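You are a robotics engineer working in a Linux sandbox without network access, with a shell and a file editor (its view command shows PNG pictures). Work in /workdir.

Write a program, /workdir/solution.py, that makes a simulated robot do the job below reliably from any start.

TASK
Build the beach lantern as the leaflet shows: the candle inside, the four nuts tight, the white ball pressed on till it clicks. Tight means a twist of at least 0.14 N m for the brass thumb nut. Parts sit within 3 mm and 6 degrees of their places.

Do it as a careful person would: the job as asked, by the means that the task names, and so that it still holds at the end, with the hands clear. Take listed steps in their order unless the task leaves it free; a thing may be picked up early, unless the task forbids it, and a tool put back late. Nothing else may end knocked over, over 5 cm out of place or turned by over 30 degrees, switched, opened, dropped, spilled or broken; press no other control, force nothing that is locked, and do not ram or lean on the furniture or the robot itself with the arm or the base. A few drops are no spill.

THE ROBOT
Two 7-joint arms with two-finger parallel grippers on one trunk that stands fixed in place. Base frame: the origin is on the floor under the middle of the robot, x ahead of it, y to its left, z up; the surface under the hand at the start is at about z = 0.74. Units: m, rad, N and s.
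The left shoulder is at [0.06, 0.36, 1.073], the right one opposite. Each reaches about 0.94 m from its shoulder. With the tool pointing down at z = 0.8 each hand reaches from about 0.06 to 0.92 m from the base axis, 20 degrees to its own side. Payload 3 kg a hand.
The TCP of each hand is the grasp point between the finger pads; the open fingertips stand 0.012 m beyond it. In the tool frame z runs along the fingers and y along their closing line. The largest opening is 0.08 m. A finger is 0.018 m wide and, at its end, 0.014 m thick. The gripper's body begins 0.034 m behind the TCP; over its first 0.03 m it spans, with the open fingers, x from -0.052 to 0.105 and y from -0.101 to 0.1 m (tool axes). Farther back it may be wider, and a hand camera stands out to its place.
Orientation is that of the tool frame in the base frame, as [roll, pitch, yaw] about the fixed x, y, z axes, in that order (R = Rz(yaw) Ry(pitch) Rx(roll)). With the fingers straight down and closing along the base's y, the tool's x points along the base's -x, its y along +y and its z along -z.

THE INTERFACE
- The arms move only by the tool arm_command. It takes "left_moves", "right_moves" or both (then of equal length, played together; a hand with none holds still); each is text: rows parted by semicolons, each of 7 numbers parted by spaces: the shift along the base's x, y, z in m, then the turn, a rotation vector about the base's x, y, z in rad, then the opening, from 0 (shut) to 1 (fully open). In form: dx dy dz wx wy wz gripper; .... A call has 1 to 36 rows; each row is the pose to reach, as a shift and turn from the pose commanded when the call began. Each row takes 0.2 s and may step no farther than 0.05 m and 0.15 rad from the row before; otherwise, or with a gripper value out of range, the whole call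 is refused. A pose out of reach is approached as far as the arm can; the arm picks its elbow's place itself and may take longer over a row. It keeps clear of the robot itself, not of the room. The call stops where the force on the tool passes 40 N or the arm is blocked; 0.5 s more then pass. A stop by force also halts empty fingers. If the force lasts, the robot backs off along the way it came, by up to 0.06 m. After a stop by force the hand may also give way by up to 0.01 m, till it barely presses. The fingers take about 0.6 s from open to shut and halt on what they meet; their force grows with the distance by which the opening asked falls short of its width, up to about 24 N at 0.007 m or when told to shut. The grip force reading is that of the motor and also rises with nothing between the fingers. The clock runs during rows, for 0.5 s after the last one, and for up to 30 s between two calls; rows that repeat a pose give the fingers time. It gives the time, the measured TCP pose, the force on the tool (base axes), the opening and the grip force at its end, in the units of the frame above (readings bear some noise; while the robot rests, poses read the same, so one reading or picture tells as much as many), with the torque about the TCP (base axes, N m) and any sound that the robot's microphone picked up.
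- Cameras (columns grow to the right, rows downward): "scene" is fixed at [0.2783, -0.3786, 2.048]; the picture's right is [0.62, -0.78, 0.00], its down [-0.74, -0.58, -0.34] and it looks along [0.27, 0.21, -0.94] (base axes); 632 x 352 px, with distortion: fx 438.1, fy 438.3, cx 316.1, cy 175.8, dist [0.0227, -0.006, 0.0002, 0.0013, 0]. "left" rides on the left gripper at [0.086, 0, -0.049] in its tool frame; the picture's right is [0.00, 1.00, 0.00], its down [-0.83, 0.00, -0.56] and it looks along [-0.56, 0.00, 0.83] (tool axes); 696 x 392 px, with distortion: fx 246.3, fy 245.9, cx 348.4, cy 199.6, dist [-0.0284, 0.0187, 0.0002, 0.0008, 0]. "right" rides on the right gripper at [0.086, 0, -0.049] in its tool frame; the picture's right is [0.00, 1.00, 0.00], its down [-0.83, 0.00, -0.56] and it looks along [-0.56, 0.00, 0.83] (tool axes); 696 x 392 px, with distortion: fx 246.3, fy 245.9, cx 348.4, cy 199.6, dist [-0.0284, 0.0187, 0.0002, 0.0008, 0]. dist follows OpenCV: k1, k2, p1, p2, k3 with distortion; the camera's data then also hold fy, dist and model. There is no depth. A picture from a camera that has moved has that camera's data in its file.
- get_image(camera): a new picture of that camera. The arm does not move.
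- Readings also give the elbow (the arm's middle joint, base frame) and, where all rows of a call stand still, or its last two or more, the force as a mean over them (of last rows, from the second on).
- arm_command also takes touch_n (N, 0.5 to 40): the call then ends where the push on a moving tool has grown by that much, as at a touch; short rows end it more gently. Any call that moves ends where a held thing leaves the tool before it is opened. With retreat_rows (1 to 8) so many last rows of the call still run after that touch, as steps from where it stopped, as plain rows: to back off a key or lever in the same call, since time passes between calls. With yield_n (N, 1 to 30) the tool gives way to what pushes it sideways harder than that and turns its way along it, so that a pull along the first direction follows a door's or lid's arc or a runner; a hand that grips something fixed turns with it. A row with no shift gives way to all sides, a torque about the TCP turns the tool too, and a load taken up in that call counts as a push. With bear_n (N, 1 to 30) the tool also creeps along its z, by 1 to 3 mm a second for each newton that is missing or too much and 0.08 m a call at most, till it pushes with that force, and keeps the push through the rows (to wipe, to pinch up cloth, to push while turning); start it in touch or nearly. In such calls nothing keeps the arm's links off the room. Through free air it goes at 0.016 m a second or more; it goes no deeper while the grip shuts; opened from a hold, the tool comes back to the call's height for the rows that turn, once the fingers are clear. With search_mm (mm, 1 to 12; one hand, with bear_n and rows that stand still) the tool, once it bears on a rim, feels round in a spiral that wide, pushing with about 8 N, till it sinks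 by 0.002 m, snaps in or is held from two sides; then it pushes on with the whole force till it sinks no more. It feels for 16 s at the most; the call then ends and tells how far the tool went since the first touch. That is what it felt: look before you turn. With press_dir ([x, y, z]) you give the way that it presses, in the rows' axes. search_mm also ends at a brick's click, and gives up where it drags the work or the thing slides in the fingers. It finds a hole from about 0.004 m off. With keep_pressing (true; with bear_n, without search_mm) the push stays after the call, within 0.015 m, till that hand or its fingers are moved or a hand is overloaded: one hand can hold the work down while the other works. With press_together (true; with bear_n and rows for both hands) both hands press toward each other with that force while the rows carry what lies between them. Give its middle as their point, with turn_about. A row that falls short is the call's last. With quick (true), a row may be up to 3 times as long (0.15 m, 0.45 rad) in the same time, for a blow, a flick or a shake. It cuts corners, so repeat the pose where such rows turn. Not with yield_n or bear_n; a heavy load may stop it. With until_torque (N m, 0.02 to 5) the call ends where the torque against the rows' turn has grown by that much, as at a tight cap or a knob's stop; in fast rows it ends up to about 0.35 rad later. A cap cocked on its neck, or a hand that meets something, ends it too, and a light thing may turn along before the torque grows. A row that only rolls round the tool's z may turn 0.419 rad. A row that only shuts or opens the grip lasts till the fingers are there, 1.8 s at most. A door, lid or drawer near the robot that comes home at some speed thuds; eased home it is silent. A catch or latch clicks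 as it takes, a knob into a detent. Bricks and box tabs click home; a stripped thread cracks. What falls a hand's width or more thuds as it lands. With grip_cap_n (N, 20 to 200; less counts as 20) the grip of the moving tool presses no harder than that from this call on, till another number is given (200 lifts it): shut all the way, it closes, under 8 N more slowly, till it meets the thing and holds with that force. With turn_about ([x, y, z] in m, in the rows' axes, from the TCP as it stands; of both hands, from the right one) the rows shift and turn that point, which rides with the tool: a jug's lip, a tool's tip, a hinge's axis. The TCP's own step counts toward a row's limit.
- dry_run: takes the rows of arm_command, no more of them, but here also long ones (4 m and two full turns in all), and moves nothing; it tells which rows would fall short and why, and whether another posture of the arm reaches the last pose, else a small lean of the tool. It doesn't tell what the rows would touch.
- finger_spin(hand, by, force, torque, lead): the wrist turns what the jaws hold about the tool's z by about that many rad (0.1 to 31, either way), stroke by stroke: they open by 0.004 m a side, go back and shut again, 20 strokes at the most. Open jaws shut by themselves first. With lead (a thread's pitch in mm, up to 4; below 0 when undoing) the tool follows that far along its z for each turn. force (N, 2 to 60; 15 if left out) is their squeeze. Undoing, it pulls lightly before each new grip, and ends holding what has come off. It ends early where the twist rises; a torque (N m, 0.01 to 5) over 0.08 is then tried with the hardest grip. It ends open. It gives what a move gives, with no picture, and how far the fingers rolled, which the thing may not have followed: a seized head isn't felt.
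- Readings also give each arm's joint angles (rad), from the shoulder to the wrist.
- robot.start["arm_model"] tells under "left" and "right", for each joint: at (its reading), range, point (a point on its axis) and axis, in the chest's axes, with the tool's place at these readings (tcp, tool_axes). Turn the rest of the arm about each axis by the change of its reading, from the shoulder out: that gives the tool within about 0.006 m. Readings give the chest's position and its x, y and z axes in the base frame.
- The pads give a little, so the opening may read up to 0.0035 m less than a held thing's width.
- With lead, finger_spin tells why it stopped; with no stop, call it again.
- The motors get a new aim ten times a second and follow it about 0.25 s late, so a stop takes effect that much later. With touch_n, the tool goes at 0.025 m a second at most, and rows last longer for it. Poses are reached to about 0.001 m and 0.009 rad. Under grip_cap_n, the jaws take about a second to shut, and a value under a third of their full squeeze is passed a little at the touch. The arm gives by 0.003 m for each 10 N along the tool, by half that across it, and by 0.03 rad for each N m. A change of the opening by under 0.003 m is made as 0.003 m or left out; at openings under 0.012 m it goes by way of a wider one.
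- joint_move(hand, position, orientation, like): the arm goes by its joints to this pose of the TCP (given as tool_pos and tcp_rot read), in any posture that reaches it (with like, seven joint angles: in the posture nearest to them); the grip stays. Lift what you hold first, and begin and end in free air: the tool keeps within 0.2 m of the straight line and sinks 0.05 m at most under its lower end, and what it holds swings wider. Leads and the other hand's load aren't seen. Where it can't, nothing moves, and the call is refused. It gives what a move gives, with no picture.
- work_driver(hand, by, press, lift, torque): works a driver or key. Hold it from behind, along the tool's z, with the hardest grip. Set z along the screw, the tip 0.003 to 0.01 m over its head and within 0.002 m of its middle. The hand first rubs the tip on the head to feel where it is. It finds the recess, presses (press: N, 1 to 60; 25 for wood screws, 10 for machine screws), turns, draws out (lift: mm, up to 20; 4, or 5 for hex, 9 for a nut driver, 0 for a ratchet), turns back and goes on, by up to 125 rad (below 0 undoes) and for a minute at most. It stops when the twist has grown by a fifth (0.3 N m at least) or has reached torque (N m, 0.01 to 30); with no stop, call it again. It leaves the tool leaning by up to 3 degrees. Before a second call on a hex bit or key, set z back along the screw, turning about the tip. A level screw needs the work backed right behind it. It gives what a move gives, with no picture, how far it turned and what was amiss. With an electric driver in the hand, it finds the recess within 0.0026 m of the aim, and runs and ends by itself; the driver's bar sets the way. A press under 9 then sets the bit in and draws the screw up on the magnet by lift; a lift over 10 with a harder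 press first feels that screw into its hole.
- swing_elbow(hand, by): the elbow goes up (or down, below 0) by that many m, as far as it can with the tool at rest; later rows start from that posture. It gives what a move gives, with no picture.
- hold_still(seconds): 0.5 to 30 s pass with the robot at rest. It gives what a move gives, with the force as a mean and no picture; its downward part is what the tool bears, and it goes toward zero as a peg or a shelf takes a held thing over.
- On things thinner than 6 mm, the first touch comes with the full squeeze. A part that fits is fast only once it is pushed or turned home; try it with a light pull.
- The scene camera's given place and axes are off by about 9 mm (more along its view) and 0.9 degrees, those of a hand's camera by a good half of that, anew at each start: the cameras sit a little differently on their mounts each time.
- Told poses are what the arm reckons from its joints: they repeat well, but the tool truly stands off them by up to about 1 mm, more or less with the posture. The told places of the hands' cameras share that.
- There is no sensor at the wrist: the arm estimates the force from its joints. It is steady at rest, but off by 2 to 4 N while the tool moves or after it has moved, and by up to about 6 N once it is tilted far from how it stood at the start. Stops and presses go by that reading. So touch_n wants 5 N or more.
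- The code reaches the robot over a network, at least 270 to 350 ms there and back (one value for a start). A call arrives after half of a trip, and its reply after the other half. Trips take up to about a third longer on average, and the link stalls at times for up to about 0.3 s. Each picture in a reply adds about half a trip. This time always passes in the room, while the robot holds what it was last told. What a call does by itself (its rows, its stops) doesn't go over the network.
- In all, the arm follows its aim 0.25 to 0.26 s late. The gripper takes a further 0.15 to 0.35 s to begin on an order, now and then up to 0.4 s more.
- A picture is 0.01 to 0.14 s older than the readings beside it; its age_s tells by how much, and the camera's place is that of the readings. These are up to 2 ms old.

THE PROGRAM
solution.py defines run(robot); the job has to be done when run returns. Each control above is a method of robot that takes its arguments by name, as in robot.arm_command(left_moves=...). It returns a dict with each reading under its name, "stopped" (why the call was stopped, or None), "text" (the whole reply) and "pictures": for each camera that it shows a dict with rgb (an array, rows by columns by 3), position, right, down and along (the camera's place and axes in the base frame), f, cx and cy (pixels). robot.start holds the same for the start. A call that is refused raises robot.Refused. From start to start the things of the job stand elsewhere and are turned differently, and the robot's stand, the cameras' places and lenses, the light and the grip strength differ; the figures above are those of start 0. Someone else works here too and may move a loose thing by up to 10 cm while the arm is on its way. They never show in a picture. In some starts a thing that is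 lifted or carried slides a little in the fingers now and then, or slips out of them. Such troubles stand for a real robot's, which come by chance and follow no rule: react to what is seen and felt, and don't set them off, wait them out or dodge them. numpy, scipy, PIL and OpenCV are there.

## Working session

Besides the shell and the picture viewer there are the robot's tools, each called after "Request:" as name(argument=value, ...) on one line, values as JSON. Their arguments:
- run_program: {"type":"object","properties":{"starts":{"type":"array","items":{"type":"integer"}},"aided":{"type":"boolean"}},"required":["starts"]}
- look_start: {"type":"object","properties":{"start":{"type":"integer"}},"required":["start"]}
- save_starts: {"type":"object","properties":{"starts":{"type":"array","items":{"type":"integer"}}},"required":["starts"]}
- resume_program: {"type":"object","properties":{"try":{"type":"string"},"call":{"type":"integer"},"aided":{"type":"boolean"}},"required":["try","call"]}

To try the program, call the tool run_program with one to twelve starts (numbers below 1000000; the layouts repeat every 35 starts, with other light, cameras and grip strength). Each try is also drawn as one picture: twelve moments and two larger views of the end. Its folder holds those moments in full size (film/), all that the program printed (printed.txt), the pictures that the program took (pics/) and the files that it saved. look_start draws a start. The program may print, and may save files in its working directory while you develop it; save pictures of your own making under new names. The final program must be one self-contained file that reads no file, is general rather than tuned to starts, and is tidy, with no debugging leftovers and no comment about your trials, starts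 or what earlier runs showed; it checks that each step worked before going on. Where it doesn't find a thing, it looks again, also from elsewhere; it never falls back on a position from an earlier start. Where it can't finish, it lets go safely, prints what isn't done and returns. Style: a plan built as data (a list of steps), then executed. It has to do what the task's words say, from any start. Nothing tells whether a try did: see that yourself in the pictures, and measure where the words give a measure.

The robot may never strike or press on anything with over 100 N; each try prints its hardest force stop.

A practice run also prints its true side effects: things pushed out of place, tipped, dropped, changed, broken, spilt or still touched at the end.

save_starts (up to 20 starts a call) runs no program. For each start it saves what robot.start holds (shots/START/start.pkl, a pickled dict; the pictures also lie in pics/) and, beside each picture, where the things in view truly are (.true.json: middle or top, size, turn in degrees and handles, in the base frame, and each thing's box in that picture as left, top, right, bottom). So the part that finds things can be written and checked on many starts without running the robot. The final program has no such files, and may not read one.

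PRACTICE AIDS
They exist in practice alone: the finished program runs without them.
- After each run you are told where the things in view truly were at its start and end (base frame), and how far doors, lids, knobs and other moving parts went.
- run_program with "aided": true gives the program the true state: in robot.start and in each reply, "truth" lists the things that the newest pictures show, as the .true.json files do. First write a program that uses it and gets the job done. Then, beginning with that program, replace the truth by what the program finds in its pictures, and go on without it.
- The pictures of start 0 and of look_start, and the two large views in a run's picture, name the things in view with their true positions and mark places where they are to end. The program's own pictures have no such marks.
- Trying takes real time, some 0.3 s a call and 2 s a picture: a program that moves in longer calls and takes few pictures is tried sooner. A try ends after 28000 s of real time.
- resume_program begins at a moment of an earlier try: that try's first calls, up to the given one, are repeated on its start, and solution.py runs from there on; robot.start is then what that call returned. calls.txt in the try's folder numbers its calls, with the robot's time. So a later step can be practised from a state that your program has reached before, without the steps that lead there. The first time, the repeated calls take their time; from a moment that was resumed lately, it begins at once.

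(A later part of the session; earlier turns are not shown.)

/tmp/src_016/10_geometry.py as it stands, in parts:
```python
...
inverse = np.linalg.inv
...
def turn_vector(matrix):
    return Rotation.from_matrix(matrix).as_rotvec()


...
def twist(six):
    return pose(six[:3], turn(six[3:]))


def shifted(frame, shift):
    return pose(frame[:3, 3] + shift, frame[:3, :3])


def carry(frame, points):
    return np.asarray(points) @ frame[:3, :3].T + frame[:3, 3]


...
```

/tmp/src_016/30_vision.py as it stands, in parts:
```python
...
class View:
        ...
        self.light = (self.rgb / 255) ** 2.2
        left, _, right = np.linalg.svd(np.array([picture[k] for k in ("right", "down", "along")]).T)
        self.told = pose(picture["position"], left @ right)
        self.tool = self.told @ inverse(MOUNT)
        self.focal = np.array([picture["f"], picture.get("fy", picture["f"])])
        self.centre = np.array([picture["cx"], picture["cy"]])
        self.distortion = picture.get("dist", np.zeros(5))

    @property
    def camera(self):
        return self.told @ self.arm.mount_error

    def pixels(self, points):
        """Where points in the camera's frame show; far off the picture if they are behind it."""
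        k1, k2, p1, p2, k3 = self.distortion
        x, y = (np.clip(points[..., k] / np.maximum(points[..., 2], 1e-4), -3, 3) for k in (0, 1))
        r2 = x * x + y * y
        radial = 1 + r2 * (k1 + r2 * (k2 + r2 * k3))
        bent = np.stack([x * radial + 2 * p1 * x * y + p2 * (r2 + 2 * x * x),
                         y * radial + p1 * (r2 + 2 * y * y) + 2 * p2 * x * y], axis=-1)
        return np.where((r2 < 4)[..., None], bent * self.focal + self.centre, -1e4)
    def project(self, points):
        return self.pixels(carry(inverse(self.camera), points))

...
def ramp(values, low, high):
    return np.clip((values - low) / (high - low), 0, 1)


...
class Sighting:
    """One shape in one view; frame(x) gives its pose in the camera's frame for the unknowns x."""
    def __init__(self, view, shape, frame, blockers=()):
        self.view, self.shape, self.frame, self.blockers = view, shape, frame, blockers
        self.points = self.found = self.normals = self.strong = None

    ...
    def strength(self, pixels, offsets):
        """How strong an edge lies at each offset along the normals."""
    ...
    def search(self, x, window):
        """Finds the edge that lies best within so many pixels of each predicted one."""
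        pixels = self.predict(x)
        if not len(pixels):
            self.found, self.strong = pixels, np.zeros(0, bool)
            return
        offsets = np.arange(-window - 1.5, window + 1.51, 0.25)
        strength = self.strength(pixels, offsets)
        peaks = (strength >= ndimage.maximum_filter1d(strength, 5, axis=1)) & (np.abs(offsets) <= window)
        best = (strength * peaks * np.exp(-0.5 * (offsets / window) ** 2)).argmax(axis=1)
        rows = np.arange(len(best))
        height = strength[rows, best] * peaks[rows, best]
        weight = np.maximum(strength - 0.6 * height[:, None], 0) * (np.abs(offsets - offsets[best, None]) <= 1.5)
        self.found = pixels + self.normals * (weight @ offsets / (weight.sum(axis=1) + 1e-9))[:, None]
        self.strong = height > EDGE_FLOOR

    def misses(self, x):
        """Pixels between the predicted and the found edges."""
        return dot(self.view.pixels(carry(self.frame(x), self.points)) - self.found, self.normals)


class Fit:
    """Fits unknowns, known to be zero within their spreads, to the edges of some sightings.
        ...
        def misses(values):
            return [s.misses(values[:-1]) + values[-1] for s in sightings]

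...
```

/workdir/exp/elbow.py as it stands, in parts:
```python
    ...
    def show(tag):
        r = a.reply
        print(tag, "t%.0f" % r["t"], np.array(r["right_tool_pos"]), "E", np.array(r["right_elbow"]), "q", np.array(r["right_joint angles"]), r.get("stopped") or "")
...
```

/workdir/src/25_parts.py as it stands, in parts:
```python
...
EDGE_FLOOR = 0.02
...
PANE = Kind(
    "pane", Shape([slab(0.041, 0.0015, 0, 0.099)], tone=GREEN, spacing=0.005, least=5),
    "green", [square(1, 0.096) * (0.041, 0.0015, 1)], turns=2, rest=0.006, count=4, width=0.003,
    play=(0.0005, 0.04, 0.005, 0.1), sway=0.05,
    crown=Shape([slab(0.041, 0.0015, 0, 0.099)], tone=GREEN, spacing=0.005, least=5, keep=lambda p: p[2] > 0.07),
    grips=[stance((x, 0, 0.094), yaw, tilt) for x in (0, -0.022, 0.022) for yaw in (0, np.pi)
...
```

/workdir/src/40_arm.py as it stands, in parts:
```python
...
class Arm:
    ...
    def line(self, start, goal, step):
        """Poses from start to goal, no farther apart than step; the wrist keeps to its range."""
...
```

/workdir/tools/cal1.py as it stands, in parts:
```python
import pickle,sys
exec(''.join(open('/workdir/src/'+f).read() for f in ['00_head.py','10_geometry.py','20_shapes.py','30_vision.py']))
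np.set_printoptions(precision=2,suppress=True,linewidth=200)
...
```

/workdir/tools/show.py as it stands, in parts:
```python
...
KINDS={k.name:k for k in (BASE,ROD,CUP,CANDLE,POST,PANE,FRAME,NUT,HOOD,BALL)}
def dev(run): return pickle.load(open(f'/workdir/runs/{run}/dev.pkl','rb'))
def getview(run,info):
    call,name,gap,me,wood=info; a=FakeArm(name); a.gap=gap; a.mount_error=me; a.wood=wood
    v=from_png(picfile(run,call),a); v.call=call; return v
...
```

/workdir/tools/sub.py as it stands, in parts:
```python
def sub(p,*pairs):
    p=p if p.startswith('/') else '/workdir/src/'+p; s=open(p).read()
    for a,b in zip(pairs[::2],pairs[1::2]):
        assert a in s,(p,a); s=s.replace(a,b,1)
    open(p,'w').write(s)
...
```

```bash
cd /workdir; for r in 009_start16 009_start21 009_start30 009_start4 010_start16 010_start3 010_start30 010_start4 011_start16 011_start3 011_start30 011_start4 013_start30; do echo "== $r $(wc -l < runs/$r/calls.txt)"; cat runs/$r/log.txt runs/$r/printed.txt 2>/dev/null | grep -E "STEP|RAISED|Could not" | tail -3 | cut -c1-140; done; cat tools/build.py; cat exp/elbow.py | head -40
```

```text
== 009_start16 110
[56 124] STEP 2 set the cup into the base
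[74 160] STEP 3 stand the candle in the cup
[110 221] RAISED Trouble("the candle won't go in")
== 009_start21 55
[0 0] STEP 0 look over the table
[41 76] STEP 1 bring the base within reach
[55 117] RAISED Trouble('the base is not where it was')
== 009_start30 233
[181 376] STEP 8 slide pane 1 into its grooves
[200 413] STEP 9 slide pane 2 into its grooves
[233 468] RAISED Trouble("the pane won't go in")
== 009_start4 133
[74 160] STEP 3 stand the candle in the cup
[93 195] STEP 4 slide post 1 over its rod
[133 287] RAISED Trouble("the post won't go in")
== 010_start16 268
[239 528] STEP 12 lay the top frame on
[258 566] STEP 13 screw nut 1 tight
[268 585] RAISED Trouble('the lantern is not where it was')
== 010_start3 210
[185 400] STEP 9 slide pane 2 into its grooves
[203 439] STEP 10 slide pane 3 into its grooves
[210 455] RAISED Trouble('the left hand was stopped on its way')
== 010_start30 74
[55 123] STEP 2 set the cup into the base
[72 160] STEP 3 stand the candle in the cup
[74 166] RAISED Trouble('the candle is not where it was')
== 010_start4 323
[266 553] STEP 11 slide pane 4 into its grooves
[312 636] STEP 12 lay the top frame on
[323 660] RAISED Trouble('the lantern is not where it was')
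== 011_start16 443
Could not set the hood into the frame: the right hand was stopped on its way.
Could not set the hood into the frame: the right hand was stopped on its way.
Could not set the hood into the frame: the right hand was stopped on its way.
== 011_start3 447
Could not press the ball on: there is no clear way for the right hand.
Could not press the ball on: there is no clear way for the right hand.
Could not press the ball on: the right hand was stopped on its way.
== 011_start30 438
[437 1548] STEP 19 take the hands away
Could not screw nut 3 tight: the lantern is not where it was.
Could not screw nut 4 tight: the right hand was stopped on its way.
== 011_start4 448
Could not lay the top frame on: the top frame won't go in.
Could not lay the top frame on: the right hand was stopped on its way.
Could not lay the top frame on: the top frame won't go in.
== 013_start30 272
[256 0] STEP 13 screw nut 1 tight
[272 604] RAISED Traceback (most recent call last):
"""build.py [final] [stop=N] [from=RUNDIR:STEP] [extra=file]"""
import sys,glob,pickle,base64,zlib
o=dict((a.split('=',1)+[1])[:2] for a in sys.argv[1:])
s=''.join(open(f).read() for f in sorted(glob.glob('/workdir/src/*.py')))
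if 'final' not in o:
    d=open('/workdir/dev/95_dev.py').read()
    if 'stop' in o: d=d.replace('STOP_AFTER = None','STOP_AFTER = '+o['stop'])
    if 'from' in o:
        r,k=o['from'].split(':'); calls,state=pickle.load(open(f'/workdir/runs/{r}/dev.pkl','rb'))['states'][int(k)]
        d=d.replace('RESUME = None','RESUME = %r'%base64.b64encode(zlib.compress(pickle.dumps((int(k),calls,state)))))
        print('resume',r,'call',calls)
    if 'extra' in o: s+=open(o['extra']).read()
    s+=d
open('/workdir/solution.py','w').write(s); compile(s,'solution.py','exec')

def run(robot):
    np.set_printoptions(precision=3, suppress=True, linewidth=200)
    for k, v in robot.start["arm_model"]["right"].items():
        print(k, v)
    a = Arm(robot, "right")
    def show(tag):
        r = a.reply
        print(tag, "t%.0f" % r["t"], np.array(r["right_tool_pos"]), "E", np.array(r["right_elbow"]), "q", np.array(r["right_joint angles"]), r.get("stopped") or "")
    def go(tag, p):
        try: a.go(p)
        except Trouble as e: print(e)
        show(tag)
    show("start")
    go("home", a.home)
    for yaw in (0, 1.5, -1.5, 3.0, -1.2):
        p = stance((0.48, -0.03, 0.95), 0)
        az = a.azimuth(p)
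        p = stance((0.48, -0.03, 0.95), az + QUARTER / 2 + (yaw if abs(yaw) < 2.6 else 2.6))
        go("mid %.1f" % yaw, p)
        go("  home", a.home)
    p = stance((0.48, -0.03, 0.95), az + QUARTER / 2 - 2.6)
    go("mid -2.6", p)
    go("  home", a.home)
    for by in (0.3, -0.01, 0.3):
        a.note(robot.swing_elbow(hand="right", by=by)); show("swing %g" % by); print(a.reply["text"][:300])
    go("mid", stance((0.45, 0.12, 0.92), az))
    a.note(robot.swing_elbow(hand="right", by=0.3)); show("swing")
    a.note(robot.finger_spin(hand="right", by=10, lead=0.8, torque=0.2)); show("spin"); print(a.reply["text"])
    a.tool = a.reading
    go("  home", a.home)
```

```bash
cd /workdir; tail -8 runs/010_start3/log.txt | cut -c1-200; ls runs/010_start3/film; tail -4 runs/010_start3/calls.txt | cut -c1-200; python3 - <<'E'
import cv2
im=cv2.imread('/workdir/runs/010_start3/film.png'); print(im.shape); cv2.imwrite('/workdir/view/a.png',im[600:])
E
```

```text
[197 423] f59 base 521.6,-21.1,740 y131.0 d0.3 sh 0.83 44
[198 426] seated 553,-55.2,864.7 ((0, 0),)
[203 439] STEP 10 slide pane 3 into its grooves
[205 446] f60 pane 818,91.1,746.3 y14.7 d2.0 sh 0.69 36
[207 449] f61 pane 818.1,90.5,746.4 y14.5 d0.6 sh 0.73 73
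[210 455] L  {} 796.2,84.7,879.5 F -0.5,1.1,-0.1 gap 0.0 stopped in row 4 (left hand): the held thing left the tool; the commanded pose is now the measured one 
[210 455] RAISED Trouble('the left hand was stopped on its way')
[210 455] END
00_0s.png
01_16s.png
02_43s.png
03_66s.png
04_111s.png
05_135s.png
06_178s.png
07_212s.png
08_265s.png
09_316s.png
10_397s.png
11_455s.png
207 449.6 s get_image
208 452.1 s arm_command
209 453.4 s arm_command
210 455.0 s arm_command
(1000, 1280, 3)
```

View /workdir/view/a.png

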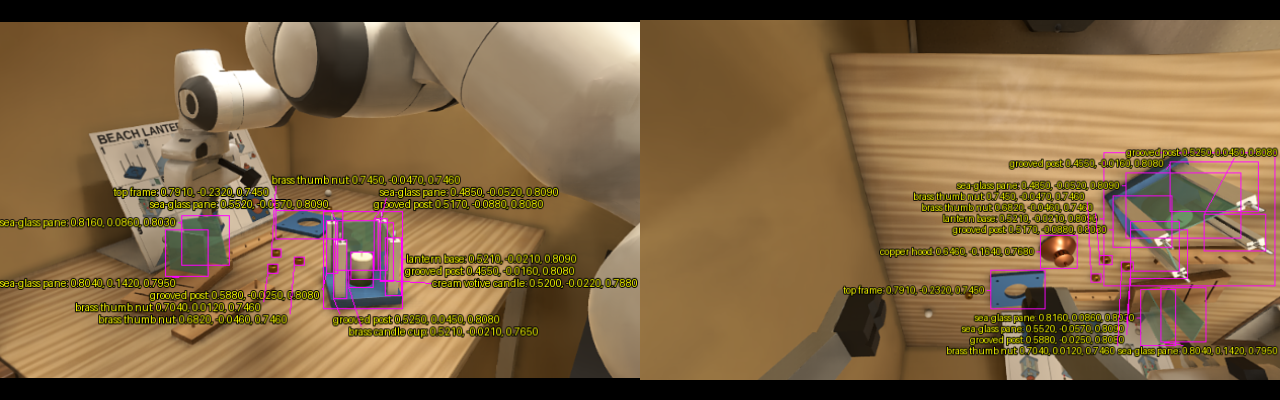

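```bash
cd /workdir; cp -r src /tmp/src_018; cat > tools/held.py <<'E'
exec(open('/workdir/tools/show.py').read().split("if __name__")[0])
def sixs(m): return ' '.join('%5.1f'%v for v in [*(m[:3,3]*1e3),*np.degrees(turn_vector(m[:3,:3]))])
def chains(run):
    D=dev(run); last=None
    for n,f in enumerate(D['fits']):
        if f[0]=='stand' and f[2] not in('base','rod') : 
            if len(f[1])<=2 and (n+1<len(D['fits'])): last=None if f[2]==(last and last[0]) else last
        if f[0]=='held':
            try: v=getview(run,f[1][-1])
            except Exception as e: continue
            first=last is None or last[0]!=f[2]
            last=(f[2],)
            yield n,first,v,KINDS[f[2]],inverse(v.tool)@f[3],inverse(v.tool)@f[4]
E
cat > /tmp/t.py <<'E'
exec(open('/workdir/tools/held.py').read())
def score(s,fit):
    x=np.append(fit.x,0); miss=s.misses(fit.x); w=s.normals[:,1]**2
    ok=s.strong&(np.abs(miss)<1.0)
    return (w*ok).sum()/(w.sum()+1e-6), w.sum()
for run in sys.argv[1:]:
  for n,first,v,K,p0,p1 in chains(run):
    if not first: continue
    tool = inverse(v.camera) @ v.tool; down=-v.tool[2,:3]
    def attempt(slide,spreads,windows):
        start=shifted(p0,slide*down); s=Sighting(v,K.shape,lambda x:tool@twist(x)@start); fit=Fit([s],spreads,windows)
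        return twist(fit.x)@start,fit,score(s,fit)
    st=attempt(0,(0.0007, 0.0005, 0.0004, 0.006, min(K.sway, 0.006), 0.006), (4, 3, 2, 1.5))
    sl=[attempt(s,(0.0015, 0.0005, 0.002, 0.006, K.sway, 0.006), (6, 4, 3, 2, 1.5)) for s in np.arange(0,0.02,0.003)]
    print(run[:3],run[9:],n,K.name[:5],'st %.2f/%.2f n%.0f'%(st[1].share,*st[2]),'|',' '.join('%.0f:%.2f'%(1e3*(o[0]@inverse(p0))[2,3],o[2][0]) for o in sl))
E
python3 /tmp/t.py 018_start64 018_start35 018_start40 011_start30 011_start4
```

```text
018 64 8 cup st 0.71/0.70 n28 | 0:0.94 0:0.91 5:0.16 11:0.27 13:0.33 16:0.52 18:0.67
018 64 17 candl st 0.87/0.99 n21 | -1:0.95 3:0.25 6:0.19 11:0.17 12:0.17 15:0.14 17:0.41
018 64 26 post st 0.95/0.86 n28 | -1:0.76 2:0.47 6:0.59 10:0.53 10:0.30 14:0.18 18:0.11
018 64 35 post st 0.97/0.82 n28 | -1:0.61 3:0.57 6:0.47 9:0.41 9:0.43 15:0.35 17:0.30
018 64 50 post st 0.95/0.90 n28 | -1:0.90 2:0.58 6:0.60 10:0.35 10:0.32 15:0.12 19:0.20
018 64 60 post st 0.85/0.77 n31 | -1:0.80 3:0.64 6:0.69 10:0.51 11:0.64 13:0.53 18:0.48
018 64 69 pane st 0.79/1.00 n15 | -0:1.00 -0:1.00 6:0.83 10:0.85 13:0.92 15:0.83 18:0.83
018 64 78 pane st 0.75/0.80 n15 | -1:0.93 2:0.71 7:0.67 9:0.85 11:0.85 16:0.75 18:0.54
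018 64 259 pane st 0.62/0.64 n14 | 0:0.64 5:1.00 5:1.00 10:0.67 11:0.83 15:0.82 18:0.67
018 64 268 pane st 0.69/0.79 n14 | 0:0.71 4:1.00 4:1.00 8:0.67 12:0.73 17:1.00 18:0.91
018 35 8 cup st 0.74/0.79 n29 | -1:0.92 4:0.40 7:0.48 8:0.39 12:0.40 16:0.59 17:0.60
018 35 17 candl st 0.62/0.50 n17 | 1:0.94 2:0.25 6:0.33 10:0.34 13:0.26 15:0.37 20:0.40
018 35 26 post st 0.89/0.65 n31 | -0:0.65 3:0.61 5:0.62 8:0.44 10:0.28 16:0.25 18:0.22
018 35 35 post st 0.91/0.71 n31 | -0:0.71 3:0.59 6:0.56 9:0.44 9:0.44 16:0.34 18:0.25
018 35 44 post st 0.84/0.76 n28 | -0:0.82 3:0.61 6:0.64 9:0.71 11:0.67 14:0.51 18:0.57
018 35 53 post st 0.98/0.93 n29 | -1:0.93 4:0.51 6:0.41 9:0.60 13:0.31 16:0.38 20:0.24
018 35 62 pane st 0.85/1.00 n10 | 0:1.00 4:0.67 5:0.92 7:0.83 12:0.58 15:0.42 17:0.50
018 35 71 pane st 0.80/1.00 n10 | 0:1.00 3:0.70 5:0.58 8:0.64 12:0.82 16:0.67 18:0.75
018 35 80 pane st 0.93/0.90 n10 | 0:1.00 2:0.90 6:0.67 9:0.67 12:0.42 14:0.42 17:0.50
018 35 89 pane st 0.87/1.00 n10 | -0:1.00 3:0.90 6:0.75 8:0.50 13:0.58 15:0.75 18:0.58
018 35 98 top f st 0.80/0.83 n88 | 0:0.83 1:0.66 6:0.40 9:0.54 12:0.37 15:0.32 18:0.28
018 35 107 nut st 0.62/0.60 n19 | 1:0.73 4:0.45 6:0.63 10:0.58 12:0.57 14:0.71 19:0.62
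018 35 125 nut st 0.85/0.84 n20 | 0:0.84 3:0.50 6:0.53 9:0.61 12:0.60 16:0.60 18:0.47
018 35 146 nut st 0.81/0.84 n19 | 1:0.84 1:0.84 5:0.55 9:0.49 13:0.70 14:0.64 18:0.57
018 35 182 nut st 0.85/0.79 n19 | 1:0.84 1:0.84 7:0.40 8:0.41 11:0.54 14:0.54 18:0.54
018 35 612 hood st 0.64/0.70 n83 | -1:0.69 -0:0.84 6:0.56 9:0.57 12:0.56 16:0.59 18:0.54
018 35 621 ball st 0.92/0.89 n17 | -0:0.89 4:0.62 6:0.43 10:0.45 13:0.33 15:0.55 18:0.51
018 40 5 cup st 0.72/0.83 n29 | 0:0.87 0:0.86 5:0.35 10:0.20 12:0.31 16:0.72 16:0.63
018 40 14 candl st 0.68/0.61 n22 | 0:0.96 4:0.32 6:0.30 10:0.37 13:0.42 16:0.37 20:0.37
018 40 23 post st 0.96/0.87 n31 | -1:0.77 4:0.44 8:0.51 8:0.41 11:0.19 14:0.25 17:0.22
018 40 32 post st 0.90/0.74 n32 | -0:0.71 2:0.51 6:0.51 9:0.51 10:0.34 15:0.16 17:0.16
018 40 41 post st 0.98/0.95 n31 | -1:0.92 2:0.53 5:0.48 8:0.34 12:0.19 14:0.19 17:0.22
018 40 50 post st 0.97/1.00 n29 | -1:1.00 2:0.52 5:0.51 9:0.49 11:0.27 15:0.18 18:0.07
018 40 59 pane st 0.83/1.00 n10 | 0:1.00 3:0.75 6:0.58 8:0.58 11:0.75 15:0.42 19:0.67
018 40 68 pane st 0.50/0.00 n10 | 0:0.42 4:0.42 7:1.00 7:1.00 12:0.73 14:0.55 18:0.82
018 40 77 pane st 0.85/1.00 n10 | 0:1.00 4:0.75 5:0.75 8:0.58 11:0.75 15:0.33 19:0.50
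018 40 86 pane st 0.75/1.00 n10 | 0:1.00 3:0.54 5:0.50 8:0.45 13:0.67 14:0.67 19:0.64
018 40 95 top f st 0.81/0.86 n79 | -0:0.83 1:0.80 5:0.37 8:0.44 11:0.41 15:0.41 17:0.26
018 40 104 nut st 0.82/0.84 n20 | -0:0.84 3:0.20 6:0.57 9:0.46 12:0.36 13:0.51 17:0.49
018 40 116 nut st 0.81/0.80 n20 | -1:0.82 3:0.66 7:0.47 9:0.56 12:0.54 16:0.46 17:0.71
018 40 128 nut st 0.80/0.83 n19 | 0:0.83 4:0.45 6:0.56 9:0.43 12:0.68 15:0.79 18:0.62
011 30 5 cup st 0.80/0.88 n28 | -0:0.94 0:0.92 6:0.29 10:0.40 11:0.37 15:0.52 18:0.64
011 30 13 candl st 0.77/0.99 n21 | 1:0.94 1:0.94 6:0.13 9:0.18 12:0.29 16:0.30 19:0.21
011 30 21 post st 0.97/0.96 n32 | -0:0.98 3:0.53 6:0.43 11:0.36 11:0.36 14:0.16 17:0.07
011 30 29 post st 0.97/0.94 n32 | -0:0.94 3:0.49 6:0.49 9:0.32 11:0.32 15:0.14 19:0.16
011 30 37 post st 0.85/0.69 n32 | 0:0.87 3:0.50 6:0.51 10:0.39 10:0.39 14:0.20 19:0.19
011 30 45 post st 0.96/0.94 n32 | -0:0.94 3:0.51 6:0.51 10:0.39 11:0.39 14:0.20 16:0.20
011 30 53 pane st 0.56/0.68 n14 | 0:0.68 2:0.55 3:0.49 8:0.39 13:0.30 15:0.29 19:0.87
011 30 61 pane st 0.69/0.98 n14 | 1:0.98 1:0.98 6:0.73 7:0.78 12:0.59 15:0.68 18:0.59
011 30 69 pane st 0.66/0.98 n14 | 1:0.90 1:0.90 5:0.54 8:0.68 13:0.58 16:0.68 18:0.68
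011 30 77 pane st 0.50/0.60 n14 | -0:0.60 2:0.42 3:0.54 3:0.35 12:0.02 16:0.58 19:0.59
011 30 85 top f st 0.50/0.55 n90 | 2:0.84 3:0.79 3:0.79 10:0.42 12:0.41 12:0.40 18:0.40
011 30 93 nut st 0.81/0.83 n19 | -0:0.83 3:0.20 6:0.36 10:0.53 11:0.45 15:0.48 19:0.46
011 30 101 nut st 0.81/0.84 n19 | 0:0.84 1:0.84 7:0.45 11:0.46 12:0.55 14:0.51 18:0.44
011 30 112 nut st 0.74/0.75 n19 | 1:0.79 1:0.77 5:0.29 9:0.37 12:0.24 14:0.43 18:0.49
011 30 121 nut st 0.81/0.84 n19 | 0:0.84 0:0.84 7:0.54 11:0.52 12:0.62 15:0.69 18:0.54
011 30 129 hood st 0.67/0.68 n82 | -1:0.73 -1:0.73 4:0.54 11:0.48 11:0.41 13:0.45 18:0.42
011 30 137 ball st 1.00/1.00 n17 | -0:1.00 0:1.00 7:0.38 8:0.37 10:0.28 17:0.32 18:0.38
011 4 5 cup st 0.77/0.78 n28 | -0:0.80 0:0.89 6:0.42 7:0.42 11:0.37 15:0.58 17:0.47
011 4 13 candl st 0.73/0.63 n22 | 1:0.95 1:0.95 6:0.49 9:0.54 12:0.58 16:0.43 19:0.54
011 4 21 post st 0.95/0.86 n29 | -0:0.93 3:0.62 6:0.45 9:0.57 12:0.42 14:0.36 17:0.25
011 4 29 post st 0.98/0.90 n31 | -1:0.97 2:0.56 5:0.52 8:0.24 12:0.12 15:0.12 17:0.12
011 4 37 post st 0.86/0.71 n32 | -0:0.66 3:0.49 5:0.55 9:0.50 9:0.37 14:0.22 16:0.22
011 4 45 post st 0.90/0.80 n31 | -1:0.82 4:0.56 7:0.51 7:0.31 12:0.15 15:0.15 17:0.15
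011 4 53 pane st 0.73/0.90 n10 | 1:1.00 3:0.50 7:0.58 9:0.39 12:0.42 15:0.42 19:0.67
011 4 61 pane st 0.87/1.00 n10 | 0:1.00 3:0.50 6:0.39 10:0.46 10:0.46 15:0.39 19:0.08
011 4 69 pane st 0.76/1.00 n10 | 1:1.00 2:1.00 6:0.58 9:0.54 11:0.58 15:0.39 19:0.83
011 4 77 pane st 0.77/0.90 n10 | 1:0.90 3:0.60 5:0.50 9:0.42 11:0.50 13:0.50 18:0.75
011 4 85 top f st 0.88/0.94 n71 | 0:0.95 1:0.66 6:0.51 7:0.42 12:0.44 16:0.48 18:0.37
```

```bash
cd /workdir; cat > /tmp/t.py <<'E'
exec(open('/workdir/tools/held.py').read())
ims=[]; S=[]
for run in sys.argv[1:]:
  for n,first,v,K,p0,p1 in chains(run):
    if not first or K is not PANE: continue
    S.append((run,n,v.rgb.astype('u1'),p0,v.told,v.focal,v.centre,v.distortion,v.gap,v.arm.mount_error,v.arm.wood))
    W=v.tool@p0
    C=v.project(carry(W,[(x,0,z) for x in(-0.041,0.041) for z in(0,0.099)]))
    im=bgr(v); cx=int(C[:,0].mean())
    im=cv2.resize(im[20:330,cx-12:cx+13],None,fx=3,fy=3,interpolation=cv2.INTER_CUBIC)
    for p in C: cv2.line(im,(0,int((p[1]-20+.5)*3)),(12,int((p[1]-20+.5)*3)),(255,0,255),1)
    im=rot(im); cv2.putText(im,run[-2:]+':%d'%n,(0,12),0,0.4,(0,255,255),1); ims.append(im)
cv2.imwrite('/workdir/view/a.png',np.hstack(ims))
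E
python3 /tmp/t.py 018_start64 018_start35 018_start40 011_start30 011_start3
```

```text
(no output)
```

View /workdir/view/a.png

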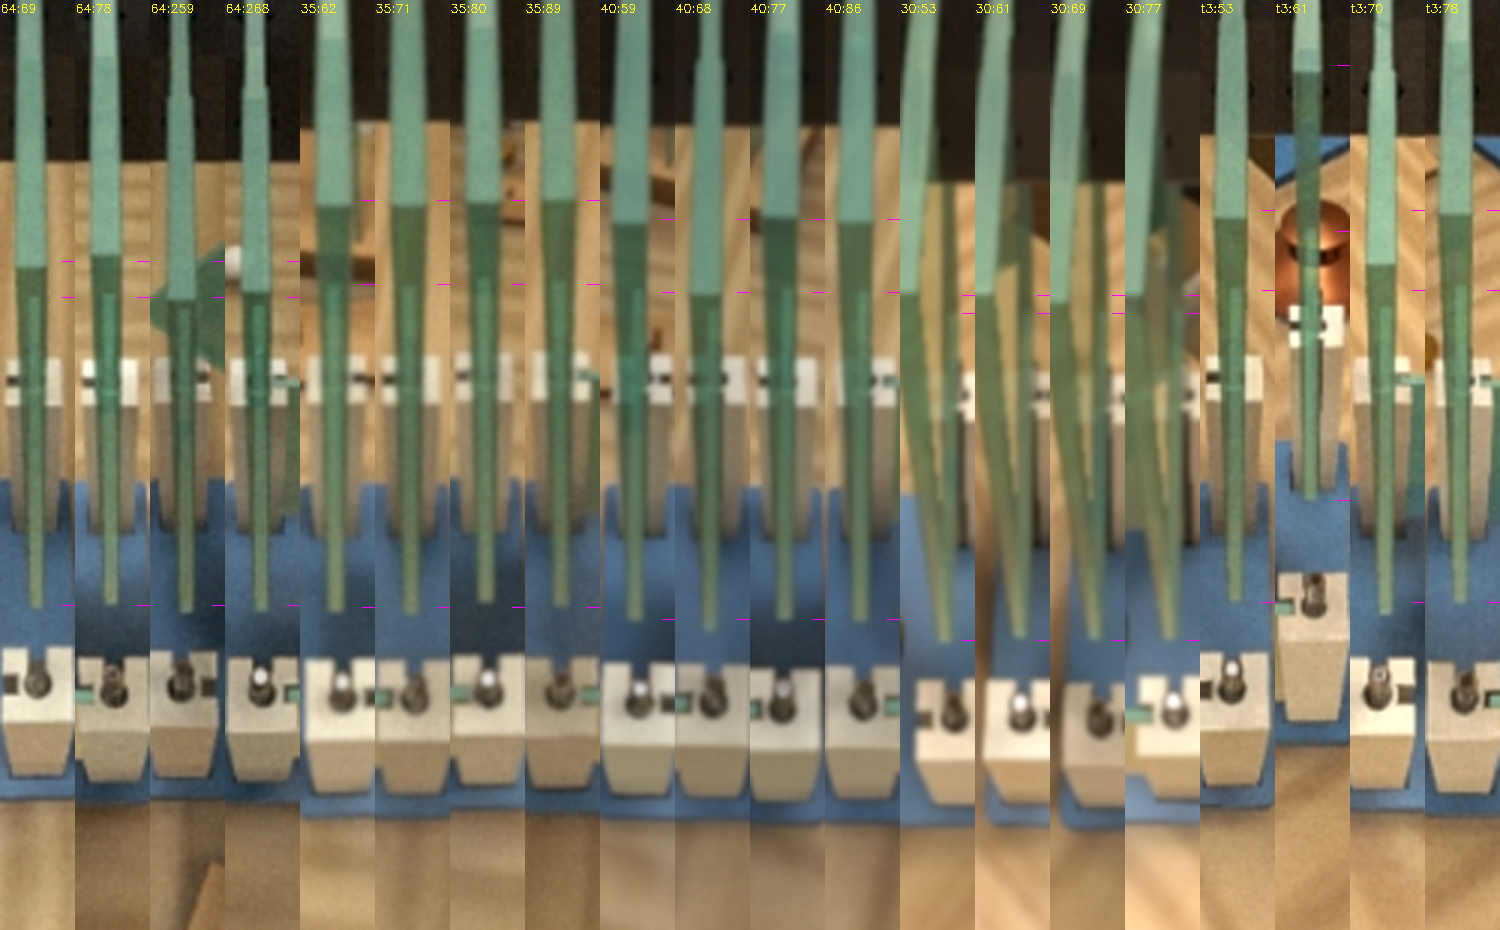

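```bash
cd /workdir; cat > /tmp/e.py <<'E'
exec(open('/workdir/tools/sub.py').read())
sub('30_vision.py',
"self.points = self.found = self.normals = self.strong = None","self.points = self.found = self.normals = self.contrast = None",
"self.found, self.strong = pixels, np.zeros(0, bool)","self.found, self.contrast = pixels, np.zeros(0)",
"""        height = strength[rows, best] * peaks[rows, best]
        weight = np.maximum(strength - 0.6 * height[:, None], 0) * (np.abs(offsets - offsets[best, None]) <= 1.5)
""","""        self.contrast = strength[rows, best] * peaks[rows, best]
        weight = np.maximum(strength - 0.6 * self.contrast[:, None], 0) * (np.abs(offsets - offsets[best, None]) <= 1.5)
""",
"        self.strong = height > EDGE_FLOOR\n","""
    @property
    def strong(self):
        return self.contrast > EDGE_FLOOR
""")
E
cat tools/sub.py; python3 /tmp/e.py
cat > /tmp/t.py <<'E'
exec(open('/workdir/tools/held.py').read())
def score(s,fit):
    miss=s.misses(fit.x); w=s.normals[:,1]**2
    ok=ramp(s.contrast,0,0.15)*(np.abs(miss)<1.2)
    return (w*ok).sum()/(w.sum()+1e-6)
for run in sys.argv[1:]:
  for n,first,v,K,p0,p1 in chains(run):
    if not first: continue
    tool = inverse(v.camera) @ v.tool; down=-v.tool[2,:3]
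    def attempt(slide,spreads,windows):
        start=shifted(p0,slide*down); s=Sighting(v,K.shape,lambda x:tool@twist(x)@start); fit=Fit([s],spreads,windows)
        return twist(fit.x)@start,fit,score(s,fit)
    st=attempt(0,(0.0007, 0.0005, 0.0004, 0.006, min(K.sway, 0.006), 0.006), (4, 3, 2, 1.5))
    sl=[attempt(s,(0.0015, 0.0005, 0.002, 0.006, K.sway, 0.006), (6, 4, 3, 2, 1.5)) for s in np.arange(0,0.02,0.003)]
    near=[o for o in sl if abs((o[0]@inverse(p0))[2,3])<0.002]; far=[o for o in sl if abs((o[0]@inverse(p0))[2,3])>=0.002]
    f=lambda o:'%.2f s%.1f [%s]'%(o[2],o[1].surprise,' '.join(sixs(o[0]@inverse(p0)).split()[k] for k in(0,2,4)))
    print(run[9:],n,K.name[:4],'st',f(st),'near',f(max(near,key=lambda o:o[2])) if near else '-','far',f(max(far,key=lambda o:o[2])))
E
python3 /tmp/t.py 018_start64 018_start35 018_start40 011_start30 011_start3 | sort -k3,3 -s
```

```text
def sub(p,*pairs):
    p=p if p.startswith('/') else '/workdir/src/'+p; s=open(p).read()
    for a,b in zip(pairs[::2],pairs[1::2]):
        assert a in s,(p,a); s=s.replace(a,b,1)
    open(p,'w').write(s)
def between(p,start,end,new):
    p=p if p.startswith('/') else '/workdir/src/'+p; s=open(p).read(); a=s.index(start); b=s.index(end,a+1) if end else len(s)
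    open(p,'w').write(s[:a]+new+s[b:])
35 621 ball st 0.56 s0.5 [-0.3 -0.2 -0.0] near 0.63 s0.0 [-0.0 -0.4 -0.0] far 0.26 s0.1 [0.2 15.5 0.0]
30 137 ball st 1.00 s0.3 [0.3 0.0 0.0] near 1.00 s0.2 [0.5 -0.1 0.0] far 0.31 s0.1 [0.2 18.4 0.0]
64 17 cand st 0.45 s3.7 [-1.0 -0.5 -0.1] near 0.44 s0.6 [-0.8 -0.6 -0.3] far 0.28 s0.8 [0.9 17.3 0.3]
35 17 cand st 0.28 s2.0 [-0.7 0.2 -0.1] near 0.45 s1.9 [-1.3 0.6 -1.0] far 0.26 s1.6 [-0.9 19.7 -0.7]
40 14 cand st 0.39 s2.5 [-0.9 0.0 -0.1] near 0.61 s2.0 [-2.0 0.5 -0.5] far 0.38 s1.9 [-1.3 19.6 -0.8]
30 13 cand st 0.72 s1.0 [-0.3 0.3 -0.1] near 0.71 s0.4 [-0.4 0.5 -0.5] far 0.22 s0.6 [0.1 16.4 0.1]
3 13 cand st 0.67 s3.6 [-1.2 -0.0 -0.2] near 0.75 s1.2 [-1.3 0.1 -0.6] far 0.23 s1.2 [-0.9 19.4 -0.7]
64 8 cup st 0.66 s1.1 [0.5 0.0 -0.1] near 0.82 s2.7 [0.3 0.3 -0.9] far 0.36 s1.4 [0.7 17.8 0.8]
35 8 cup st 0.67 s1.2 [-0.3 -0.3 -0.1] near 0.75 s0.8 [-0.0 -0.6 -0.6] far 0.39 s0.9 [1.0 16.2 0.6]
40 5 cup st 0.79 s1.2 [0.2 -0.1 -0.0] near 0.86 s3.7 [-0.3 0.4 -0.8] far 0.53 s3.2 [1.3 15.8 -1.3]
30 5 cup st 0.91 s0.9 [0.1 0.1 0.2] near 0.95 s0.7 [0.4 -0.1 0.8] far 0.42 s0.3 [0.2 18.1 0.5]
3 5 cup st 0.81 s1.7 [-0.1 -0.2 -0.2] near 0.79 s1.9 [1.2 -1.4 1.0] far 0.40 s1.6 [1.8 15.4 -0.2]
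35 612 hood st 0.62 s2.7 [0.7 -0.3 0.2] near 0.71 s5.2 [1.5 -0.4 -1.1] far 0.38 s3.7 [-2.2 6.2 0.2]
30 129 hood st 0.65 s3.8 [0.9 -0.4 0.0] near 0.71 s1.3 [1.4 -0.9 -0.0] far 0.45 s3.2 [-1.2 4.3 1.5]
3 126 hood st 0.62 s2.9 [0.6 -0.3 -0.1] near 0.65 s1.1 [0.8 -0.5 -0.3] far 0.53 s1.1 [-0.8 3.0 0.6]
35 107 nut st 0.55 s1.0 [0.3 0.3 0.0] near 0.75 s0.5 [-0.6 0.8 0.1] far 0.35 s0.3 [-0.2 3.6 0.1]
35 125 nut st 0.84 s0.1 [-0.2 -0.0 0.0] near 0.84 s0.1 [-0.4 0.1 0.1] far 0.39 s0.1 [0.2 6.2 0.1]
35 146 nut st 0.72 s2.3 [0.6 0.5 0.0] near 0.77 s0.9 [-0.8 1.4 -0.0] far 0.32 s0.2 [-0.1 14.1 0.0]
35 182 nut st 0.83 s2.1 [0.5 0.4 0.0] near 0.93 s1.2 [-1.0 1.3 -0.1] far 0.28 s1.9 [-1.1 18.3 -0.3]
40 104 nut st 0.70 s0.0 [-0.0 -0.0 0.0] near 0.70 s0.0 [0.1 -0.1 0.1] far 0.48 s0.1 [0.1 6.4 0.0]
40 116 nut st 0.83 s1.1 [-0.3 -0.3 -0.0] near 0.84 s0.3 [0.4 -0.7 0.0] far 0.40 s1.4 [-0.6 17.3 -0.1]
40 128 nut st 0.83 s0.2 [-0.0 0.1 0.0] near 0.83 s0.2 [-0.5 0.4 0.2] far 0.41 s0.2 [-0.6 17.7 -0.1]
30 93 nut st 0.67 s1.1 [-0.4 -0.2 -0.0] near 0.68 s0.5 [-0.4 -0.3 0.1] far 0.35 s0.1 [-0.1 6.4 -0.0]
30 101 nut st 0.84 s0.2 [0.2 0.1 0.0] near 0.92 s1.6 [-0.5 0.6 -0.1] far 0.31 s0.2 [0.1 14.5 -0.0]
30 112 nut st 0.68 s2.9 [0.8 0.4 0.0] near 0.69 s1.4 [-0.1 1.1 -0.0] far 0.29 s0.6 [-0.6 4.9 0.0]
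30 121 nut st 0.84 s0.1 [0.0 0.0 0.0] near 0.84 s1.9 [-0.6 0.5 -0.1] far 0.40 s0.2 [0.0 12.3 -0.1]
3 94 nut st 0.83 s0.6 [-0.4 -0.2 0.0] near 0.83 s0.2 [-0.6 -0.1 0.1] far 0.43 s4.2 [-0.1 6.4 -0.0]
3 102 nut st 0.84 s0.1 [0.0 0.1 0.0] near 0.84 s0.0 [-0.1 0.2 0.0] far 0.30 s0.2 [-0.5 3.3 -0.0]
3 110 nut st 0.84 s1.3 [0.4 0.4 0.0] near 0.85 s0.2 [-0.2 0.7 0.2] far 0.33 s0.3 [0.5 6.6 -0.0]
3 118 nut st 0.22 s0.0 [0.0 0.0 -0.0] near 0.35 s1.1 [0.9 1.7 0.0] far 0.62 s0.3 [-0.7 3.2 0.1]
64 69 pane st 0.74 s3.5 [0.6 -0.2 -0.2] near 0.75 s2.9 [1.0 -0.4 -0.2] far 0.41 s2.5 [1.8 17.9 3.1]
64 78 pane st 0.52 s3.8 [-0.3 -0.2 0.2] near 0.69 s3.4 [0.5 -1.3 -0.1] far 0.38 s3.3 [-1.0 11.3 -1.6]
64 259 pane st 0.40 s4.3 [0.8 0.3 0.3] near 0.40 s2.2 [0.8 0.4 0.4] far 0.95 s3.2 [0.0 5.1 -0.1]
64 268 pane st 0.38 s3.8 [0.7 0.2 0.2] near 0.40 s2.5 [0.7 0.3 0.3] far 0.78 s2.7 [0.3 3.6 -0.1]
35 62 pane st 0.49 s0.9 [0.2 0.2 -0.2] near 0.49 s0.5 [0.0 0.4 -0.1] far 0.30 s0.5 [-0.1 5.1 -1.1]
35 71 pane st 0.46 s1.2 [0.6 0.1 0.2] near 0.47 s0.3 [0.4 0.4 0.4] far 0.19 s1.1 [-0.3 18.3 0.9]
35 80 pane st 0.68 s2.2 [-0.3 0.1 -0.4] near 0.67 s0.4 [-0.3 0.0 -0.6] far 0.28 s0.7 [-0.1 6.0 -2.2]
35 89 pane st 0.53 s0.5 [-0.2 0.0 -0.1] near 0.53 s0.3 [-0.1 -0.0 -0.2] far 0.25 s0.2 [-0.3 2.6 -0.7]
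40 59 pane st 0.50 s0.8 [0.2 0.1 -0.1] near 0.50 s0.6 [-0.0 0.4 0.0] far 0.23 s1.3 [-1.0 11.2 -1.7]
40 68 pane st 0.07 s3.9 [1.1 0.1 0.4] near 0.11 s0.6 [0.4 0.3 1.3] far 0.57 s0.9 [0.7 7.3 -0.4]
40 77 pane st 0.68 s0.6 [-0.1 -0.1 0.1] near 0.68 s0.5 [-0.2 0.0 0.1] far 0.31 s0.8 [-0.5 5.0 -0.8]
40 86 pane st 0.48 s0.3 [0.2 0.1 -0.0] near 0.48 s0.2 [0.1 0.2 0.0] far 0.18 s2.5 [-0.8 18.9 -3.2]
30 53 pane st 0.49 s1.3 [-0.0 0.1 0.3] near 0.48 s0.7 [-0.1 0.1 0.4] far 0.33 s6.1 [1.5 19.1 2.4]
30 61 pane st 0.49 s1.3 [-0.3 0.2 -0.0] near 0.48 s0.9 [-0.6 0.5 -0.0] far 0.18 s2.1 [-1.0 7.3 -1.2]
30 69 pane st 0.51 s2.2 [0.3 0.4 -0.2] near 0.49 s0.9 [0.1 0.6 -0.2] far 0.21 s1.6 [-0.6 8.0 -1.2]
30 77 pane st 0.44 s1.1 [-0.0 -0.1 -0.1] near 0.44 s0.8 [-0.0 -0.2 -0.2] far 0.27 s8.5 [-0.6 3.1 -4.7]
3 53 pane st 0.69 s1.6 [0.3 0.2 -0.3] near 0.69 s0.3 [0.2 0.3 -0.4] far 0.19 s1.8 [-0.7 15.5 -3.4]
3 61 pane st 0.67 s2.0 [0.3 0.4 -0.3] near 0.69 s0.4 [0.1 0.6 -0.4] far 0.33 s0.6 [-0.3 6.2 -2.0]
3 70 pane st 0.05 s0.7 [0.1 0.2 0.1] near 0.27 s1.1 [1.1 -0.2 0.9] far 0.76 s0.3 [0.1 6.4 0.2]
3 78 pane st 0.30 s0.4 [0.3 0.1 0.0] near 0.61 s0.9 [1.0 -0.8 -0.3] far 0.25 s0.7 [-0.5 7.2 -1.1]
64 26 post st 0.33 s2.1 [-0.2 -0.4 0.1] near 0.31 s0.8 [0.4 -0.8 0.1] far 0.27 s3.0 [0.2 6.1 -2.2]
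64 35 post st 0.36 s2.1 [-0.3 -0.3 -0.1] near 0.33 s1.2 [0.1 -1.4 0.1] far 0.29 s3.6 [0.4 5.7 -2.6]
64 50 post st 0.55 s3.3 [-0.5 -0.5 0.1] near 0.58 s1.2 [0.2 -1.0 -0.1] far 0.34 s1.7 [-0.1 2.2 -1.0]
64 60 post st 0.62 s2.7 [-0.1 -0.3 0.1] near 0.60 s2.2 [0.6 -0.7 -0.1] far 0.49 s4.4 [0.8 6.1 -2.4]
35 26 post st 0.50 s1.3 [-0.4 -0.3 0.1] near 0.50 s0.3 [-0.4 -0.3 0.1] far 0.44 s0.8 [-0.0 2.9 -1.2]
35 35 post st 0.53 s0.7 [-0.2 -0.1 -0.2] near 0.53 s0.3 [0.1 -0.3 -0.3] far 0.43 s1.5 [-0.0 3.1 -1.5]
35 44 post st 0.41 s0.4 [-0.0 -0.0 -0.2] near 0.42 s0.3 [0.5 -0.3 -0.5] far 0.35 s0.9 [0.5 3.3 -1.7]
35 53 post st 0.57 s3.2 [-0.8 -0.4 -0.2] near 0.57 s0.6 [-0.6 -0.6 -0.4] far 0.21 s1.0 [-0.6 4.1 0.5]
40 23 post st 0.54 s2.3 [-0.6 -0.4 -0.1] near 0.57 s0.8 [-0.3 -1.4 0.1] far 0.44 s2.4 [-0.1 4.1 -1.9]
40 32 post st 0.49 s0.8 [-0.1 -0.2 0.2] near 0.50 s0.3 [-0.0 -0.3 0.2] far 0.41 s2.2 [0.1 5.6 -1.9]
40 41 post st 0.76 s2.7 [-0.5 -0.5 0.0] near 0.76 s0.6 [0.2 -0.9 -0.3] far 0.43 s2.8 [-0.4 4.7 -1.8]
40 50 post st 0.66 s1.8 [-0.3 -0.3 -0.2] near 0.65 s0.7 [0.3 -0.6 -0.4] far 0.23 s3.5 [0.1 5.3 -2.2]
30 21 post st 0.70 s2.2 [-0.2 0.1 -0.4] near 0.70 s0.8 [0.2 -0.2 -0.6] far 0.47 s1.3 [0.2 3.2 -1.7]
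30 29 post st 0.71 s1.6 [-0.3 -0.0 -0.3] near 0.71 s0.7 [0.3 -0.4 -0.6] far 0.49 s0.6 [0.1 2.9 -1.5]
30 37 post st 0.52 s2.0 [-0.4 -0.2 -0.3] near 0.55 s0.6 [0.2 0.3 -1.0] far 0.37 s2.8 [0.3 6.4 -2.9]
30 45 post st 0.64 s2.5 [-0.3 -0.1 -0.4] near 0.63 s1.2 [0.2 -0.4 -0.6] far 0.37 s2.2 [0.0 2.8 -1.5]
3 21 post st 0.77 s0.2 [-0.0 0.1 -0.1] near 0.77 s0.1 [-0.1 0.1 -0.2] far 0.47 s0.6 [0.2 3.0 -1.3]
3 29 post st 0.72 s1.3 [-0.3 -0.1 -0.2] near 0.72 s0.8 [-0.1 -0.2 -0.3] far 0.48 s1.0 [0.3 2.6 -1.6]
3 37 post st 0.81 s4.4 [0.4 0.6 -0.5] near 0.80 s0.5 [0.6 0.5 -0.7] far 0.56 s1.1 [-0.1 3.4 -1.3]
3 45 post st 0.63 s1.4 [-0.4 -0.4 -0.0] near 0.64 s0.5 [0.5 -0.9 -0.4] far 0.48 s1.0 [0.5 2.3 -1.5]
35 98 top  st 0.82 s1.6 [0.0 0.1 0.2] near 0.81 s1.0 [0.0 0.1 0.2] far 0.22 s1.7 [-0.0 9.0 -1.3]
40 95 top  st 0.85 s3.1 [0.8 0.2 0.3] near 0.87 s2.5 [1.3 -0.4 0.6] far 0.22 s2.3 [-1.0 15.0 -0.2]
30 85 top  st 0.58 s15.3 [1.1 0.9 0.5] near - far 0.87 s5.7 [0.1 2.5 -0.0]
3 86 top  st 0.87 s3.3 [0.8 -0.0 -0.0] near 0.79 s3.6 [1.2 -0.8 -0.0] far 0.17 s7.5 [1.1 5.9 0.4]
```

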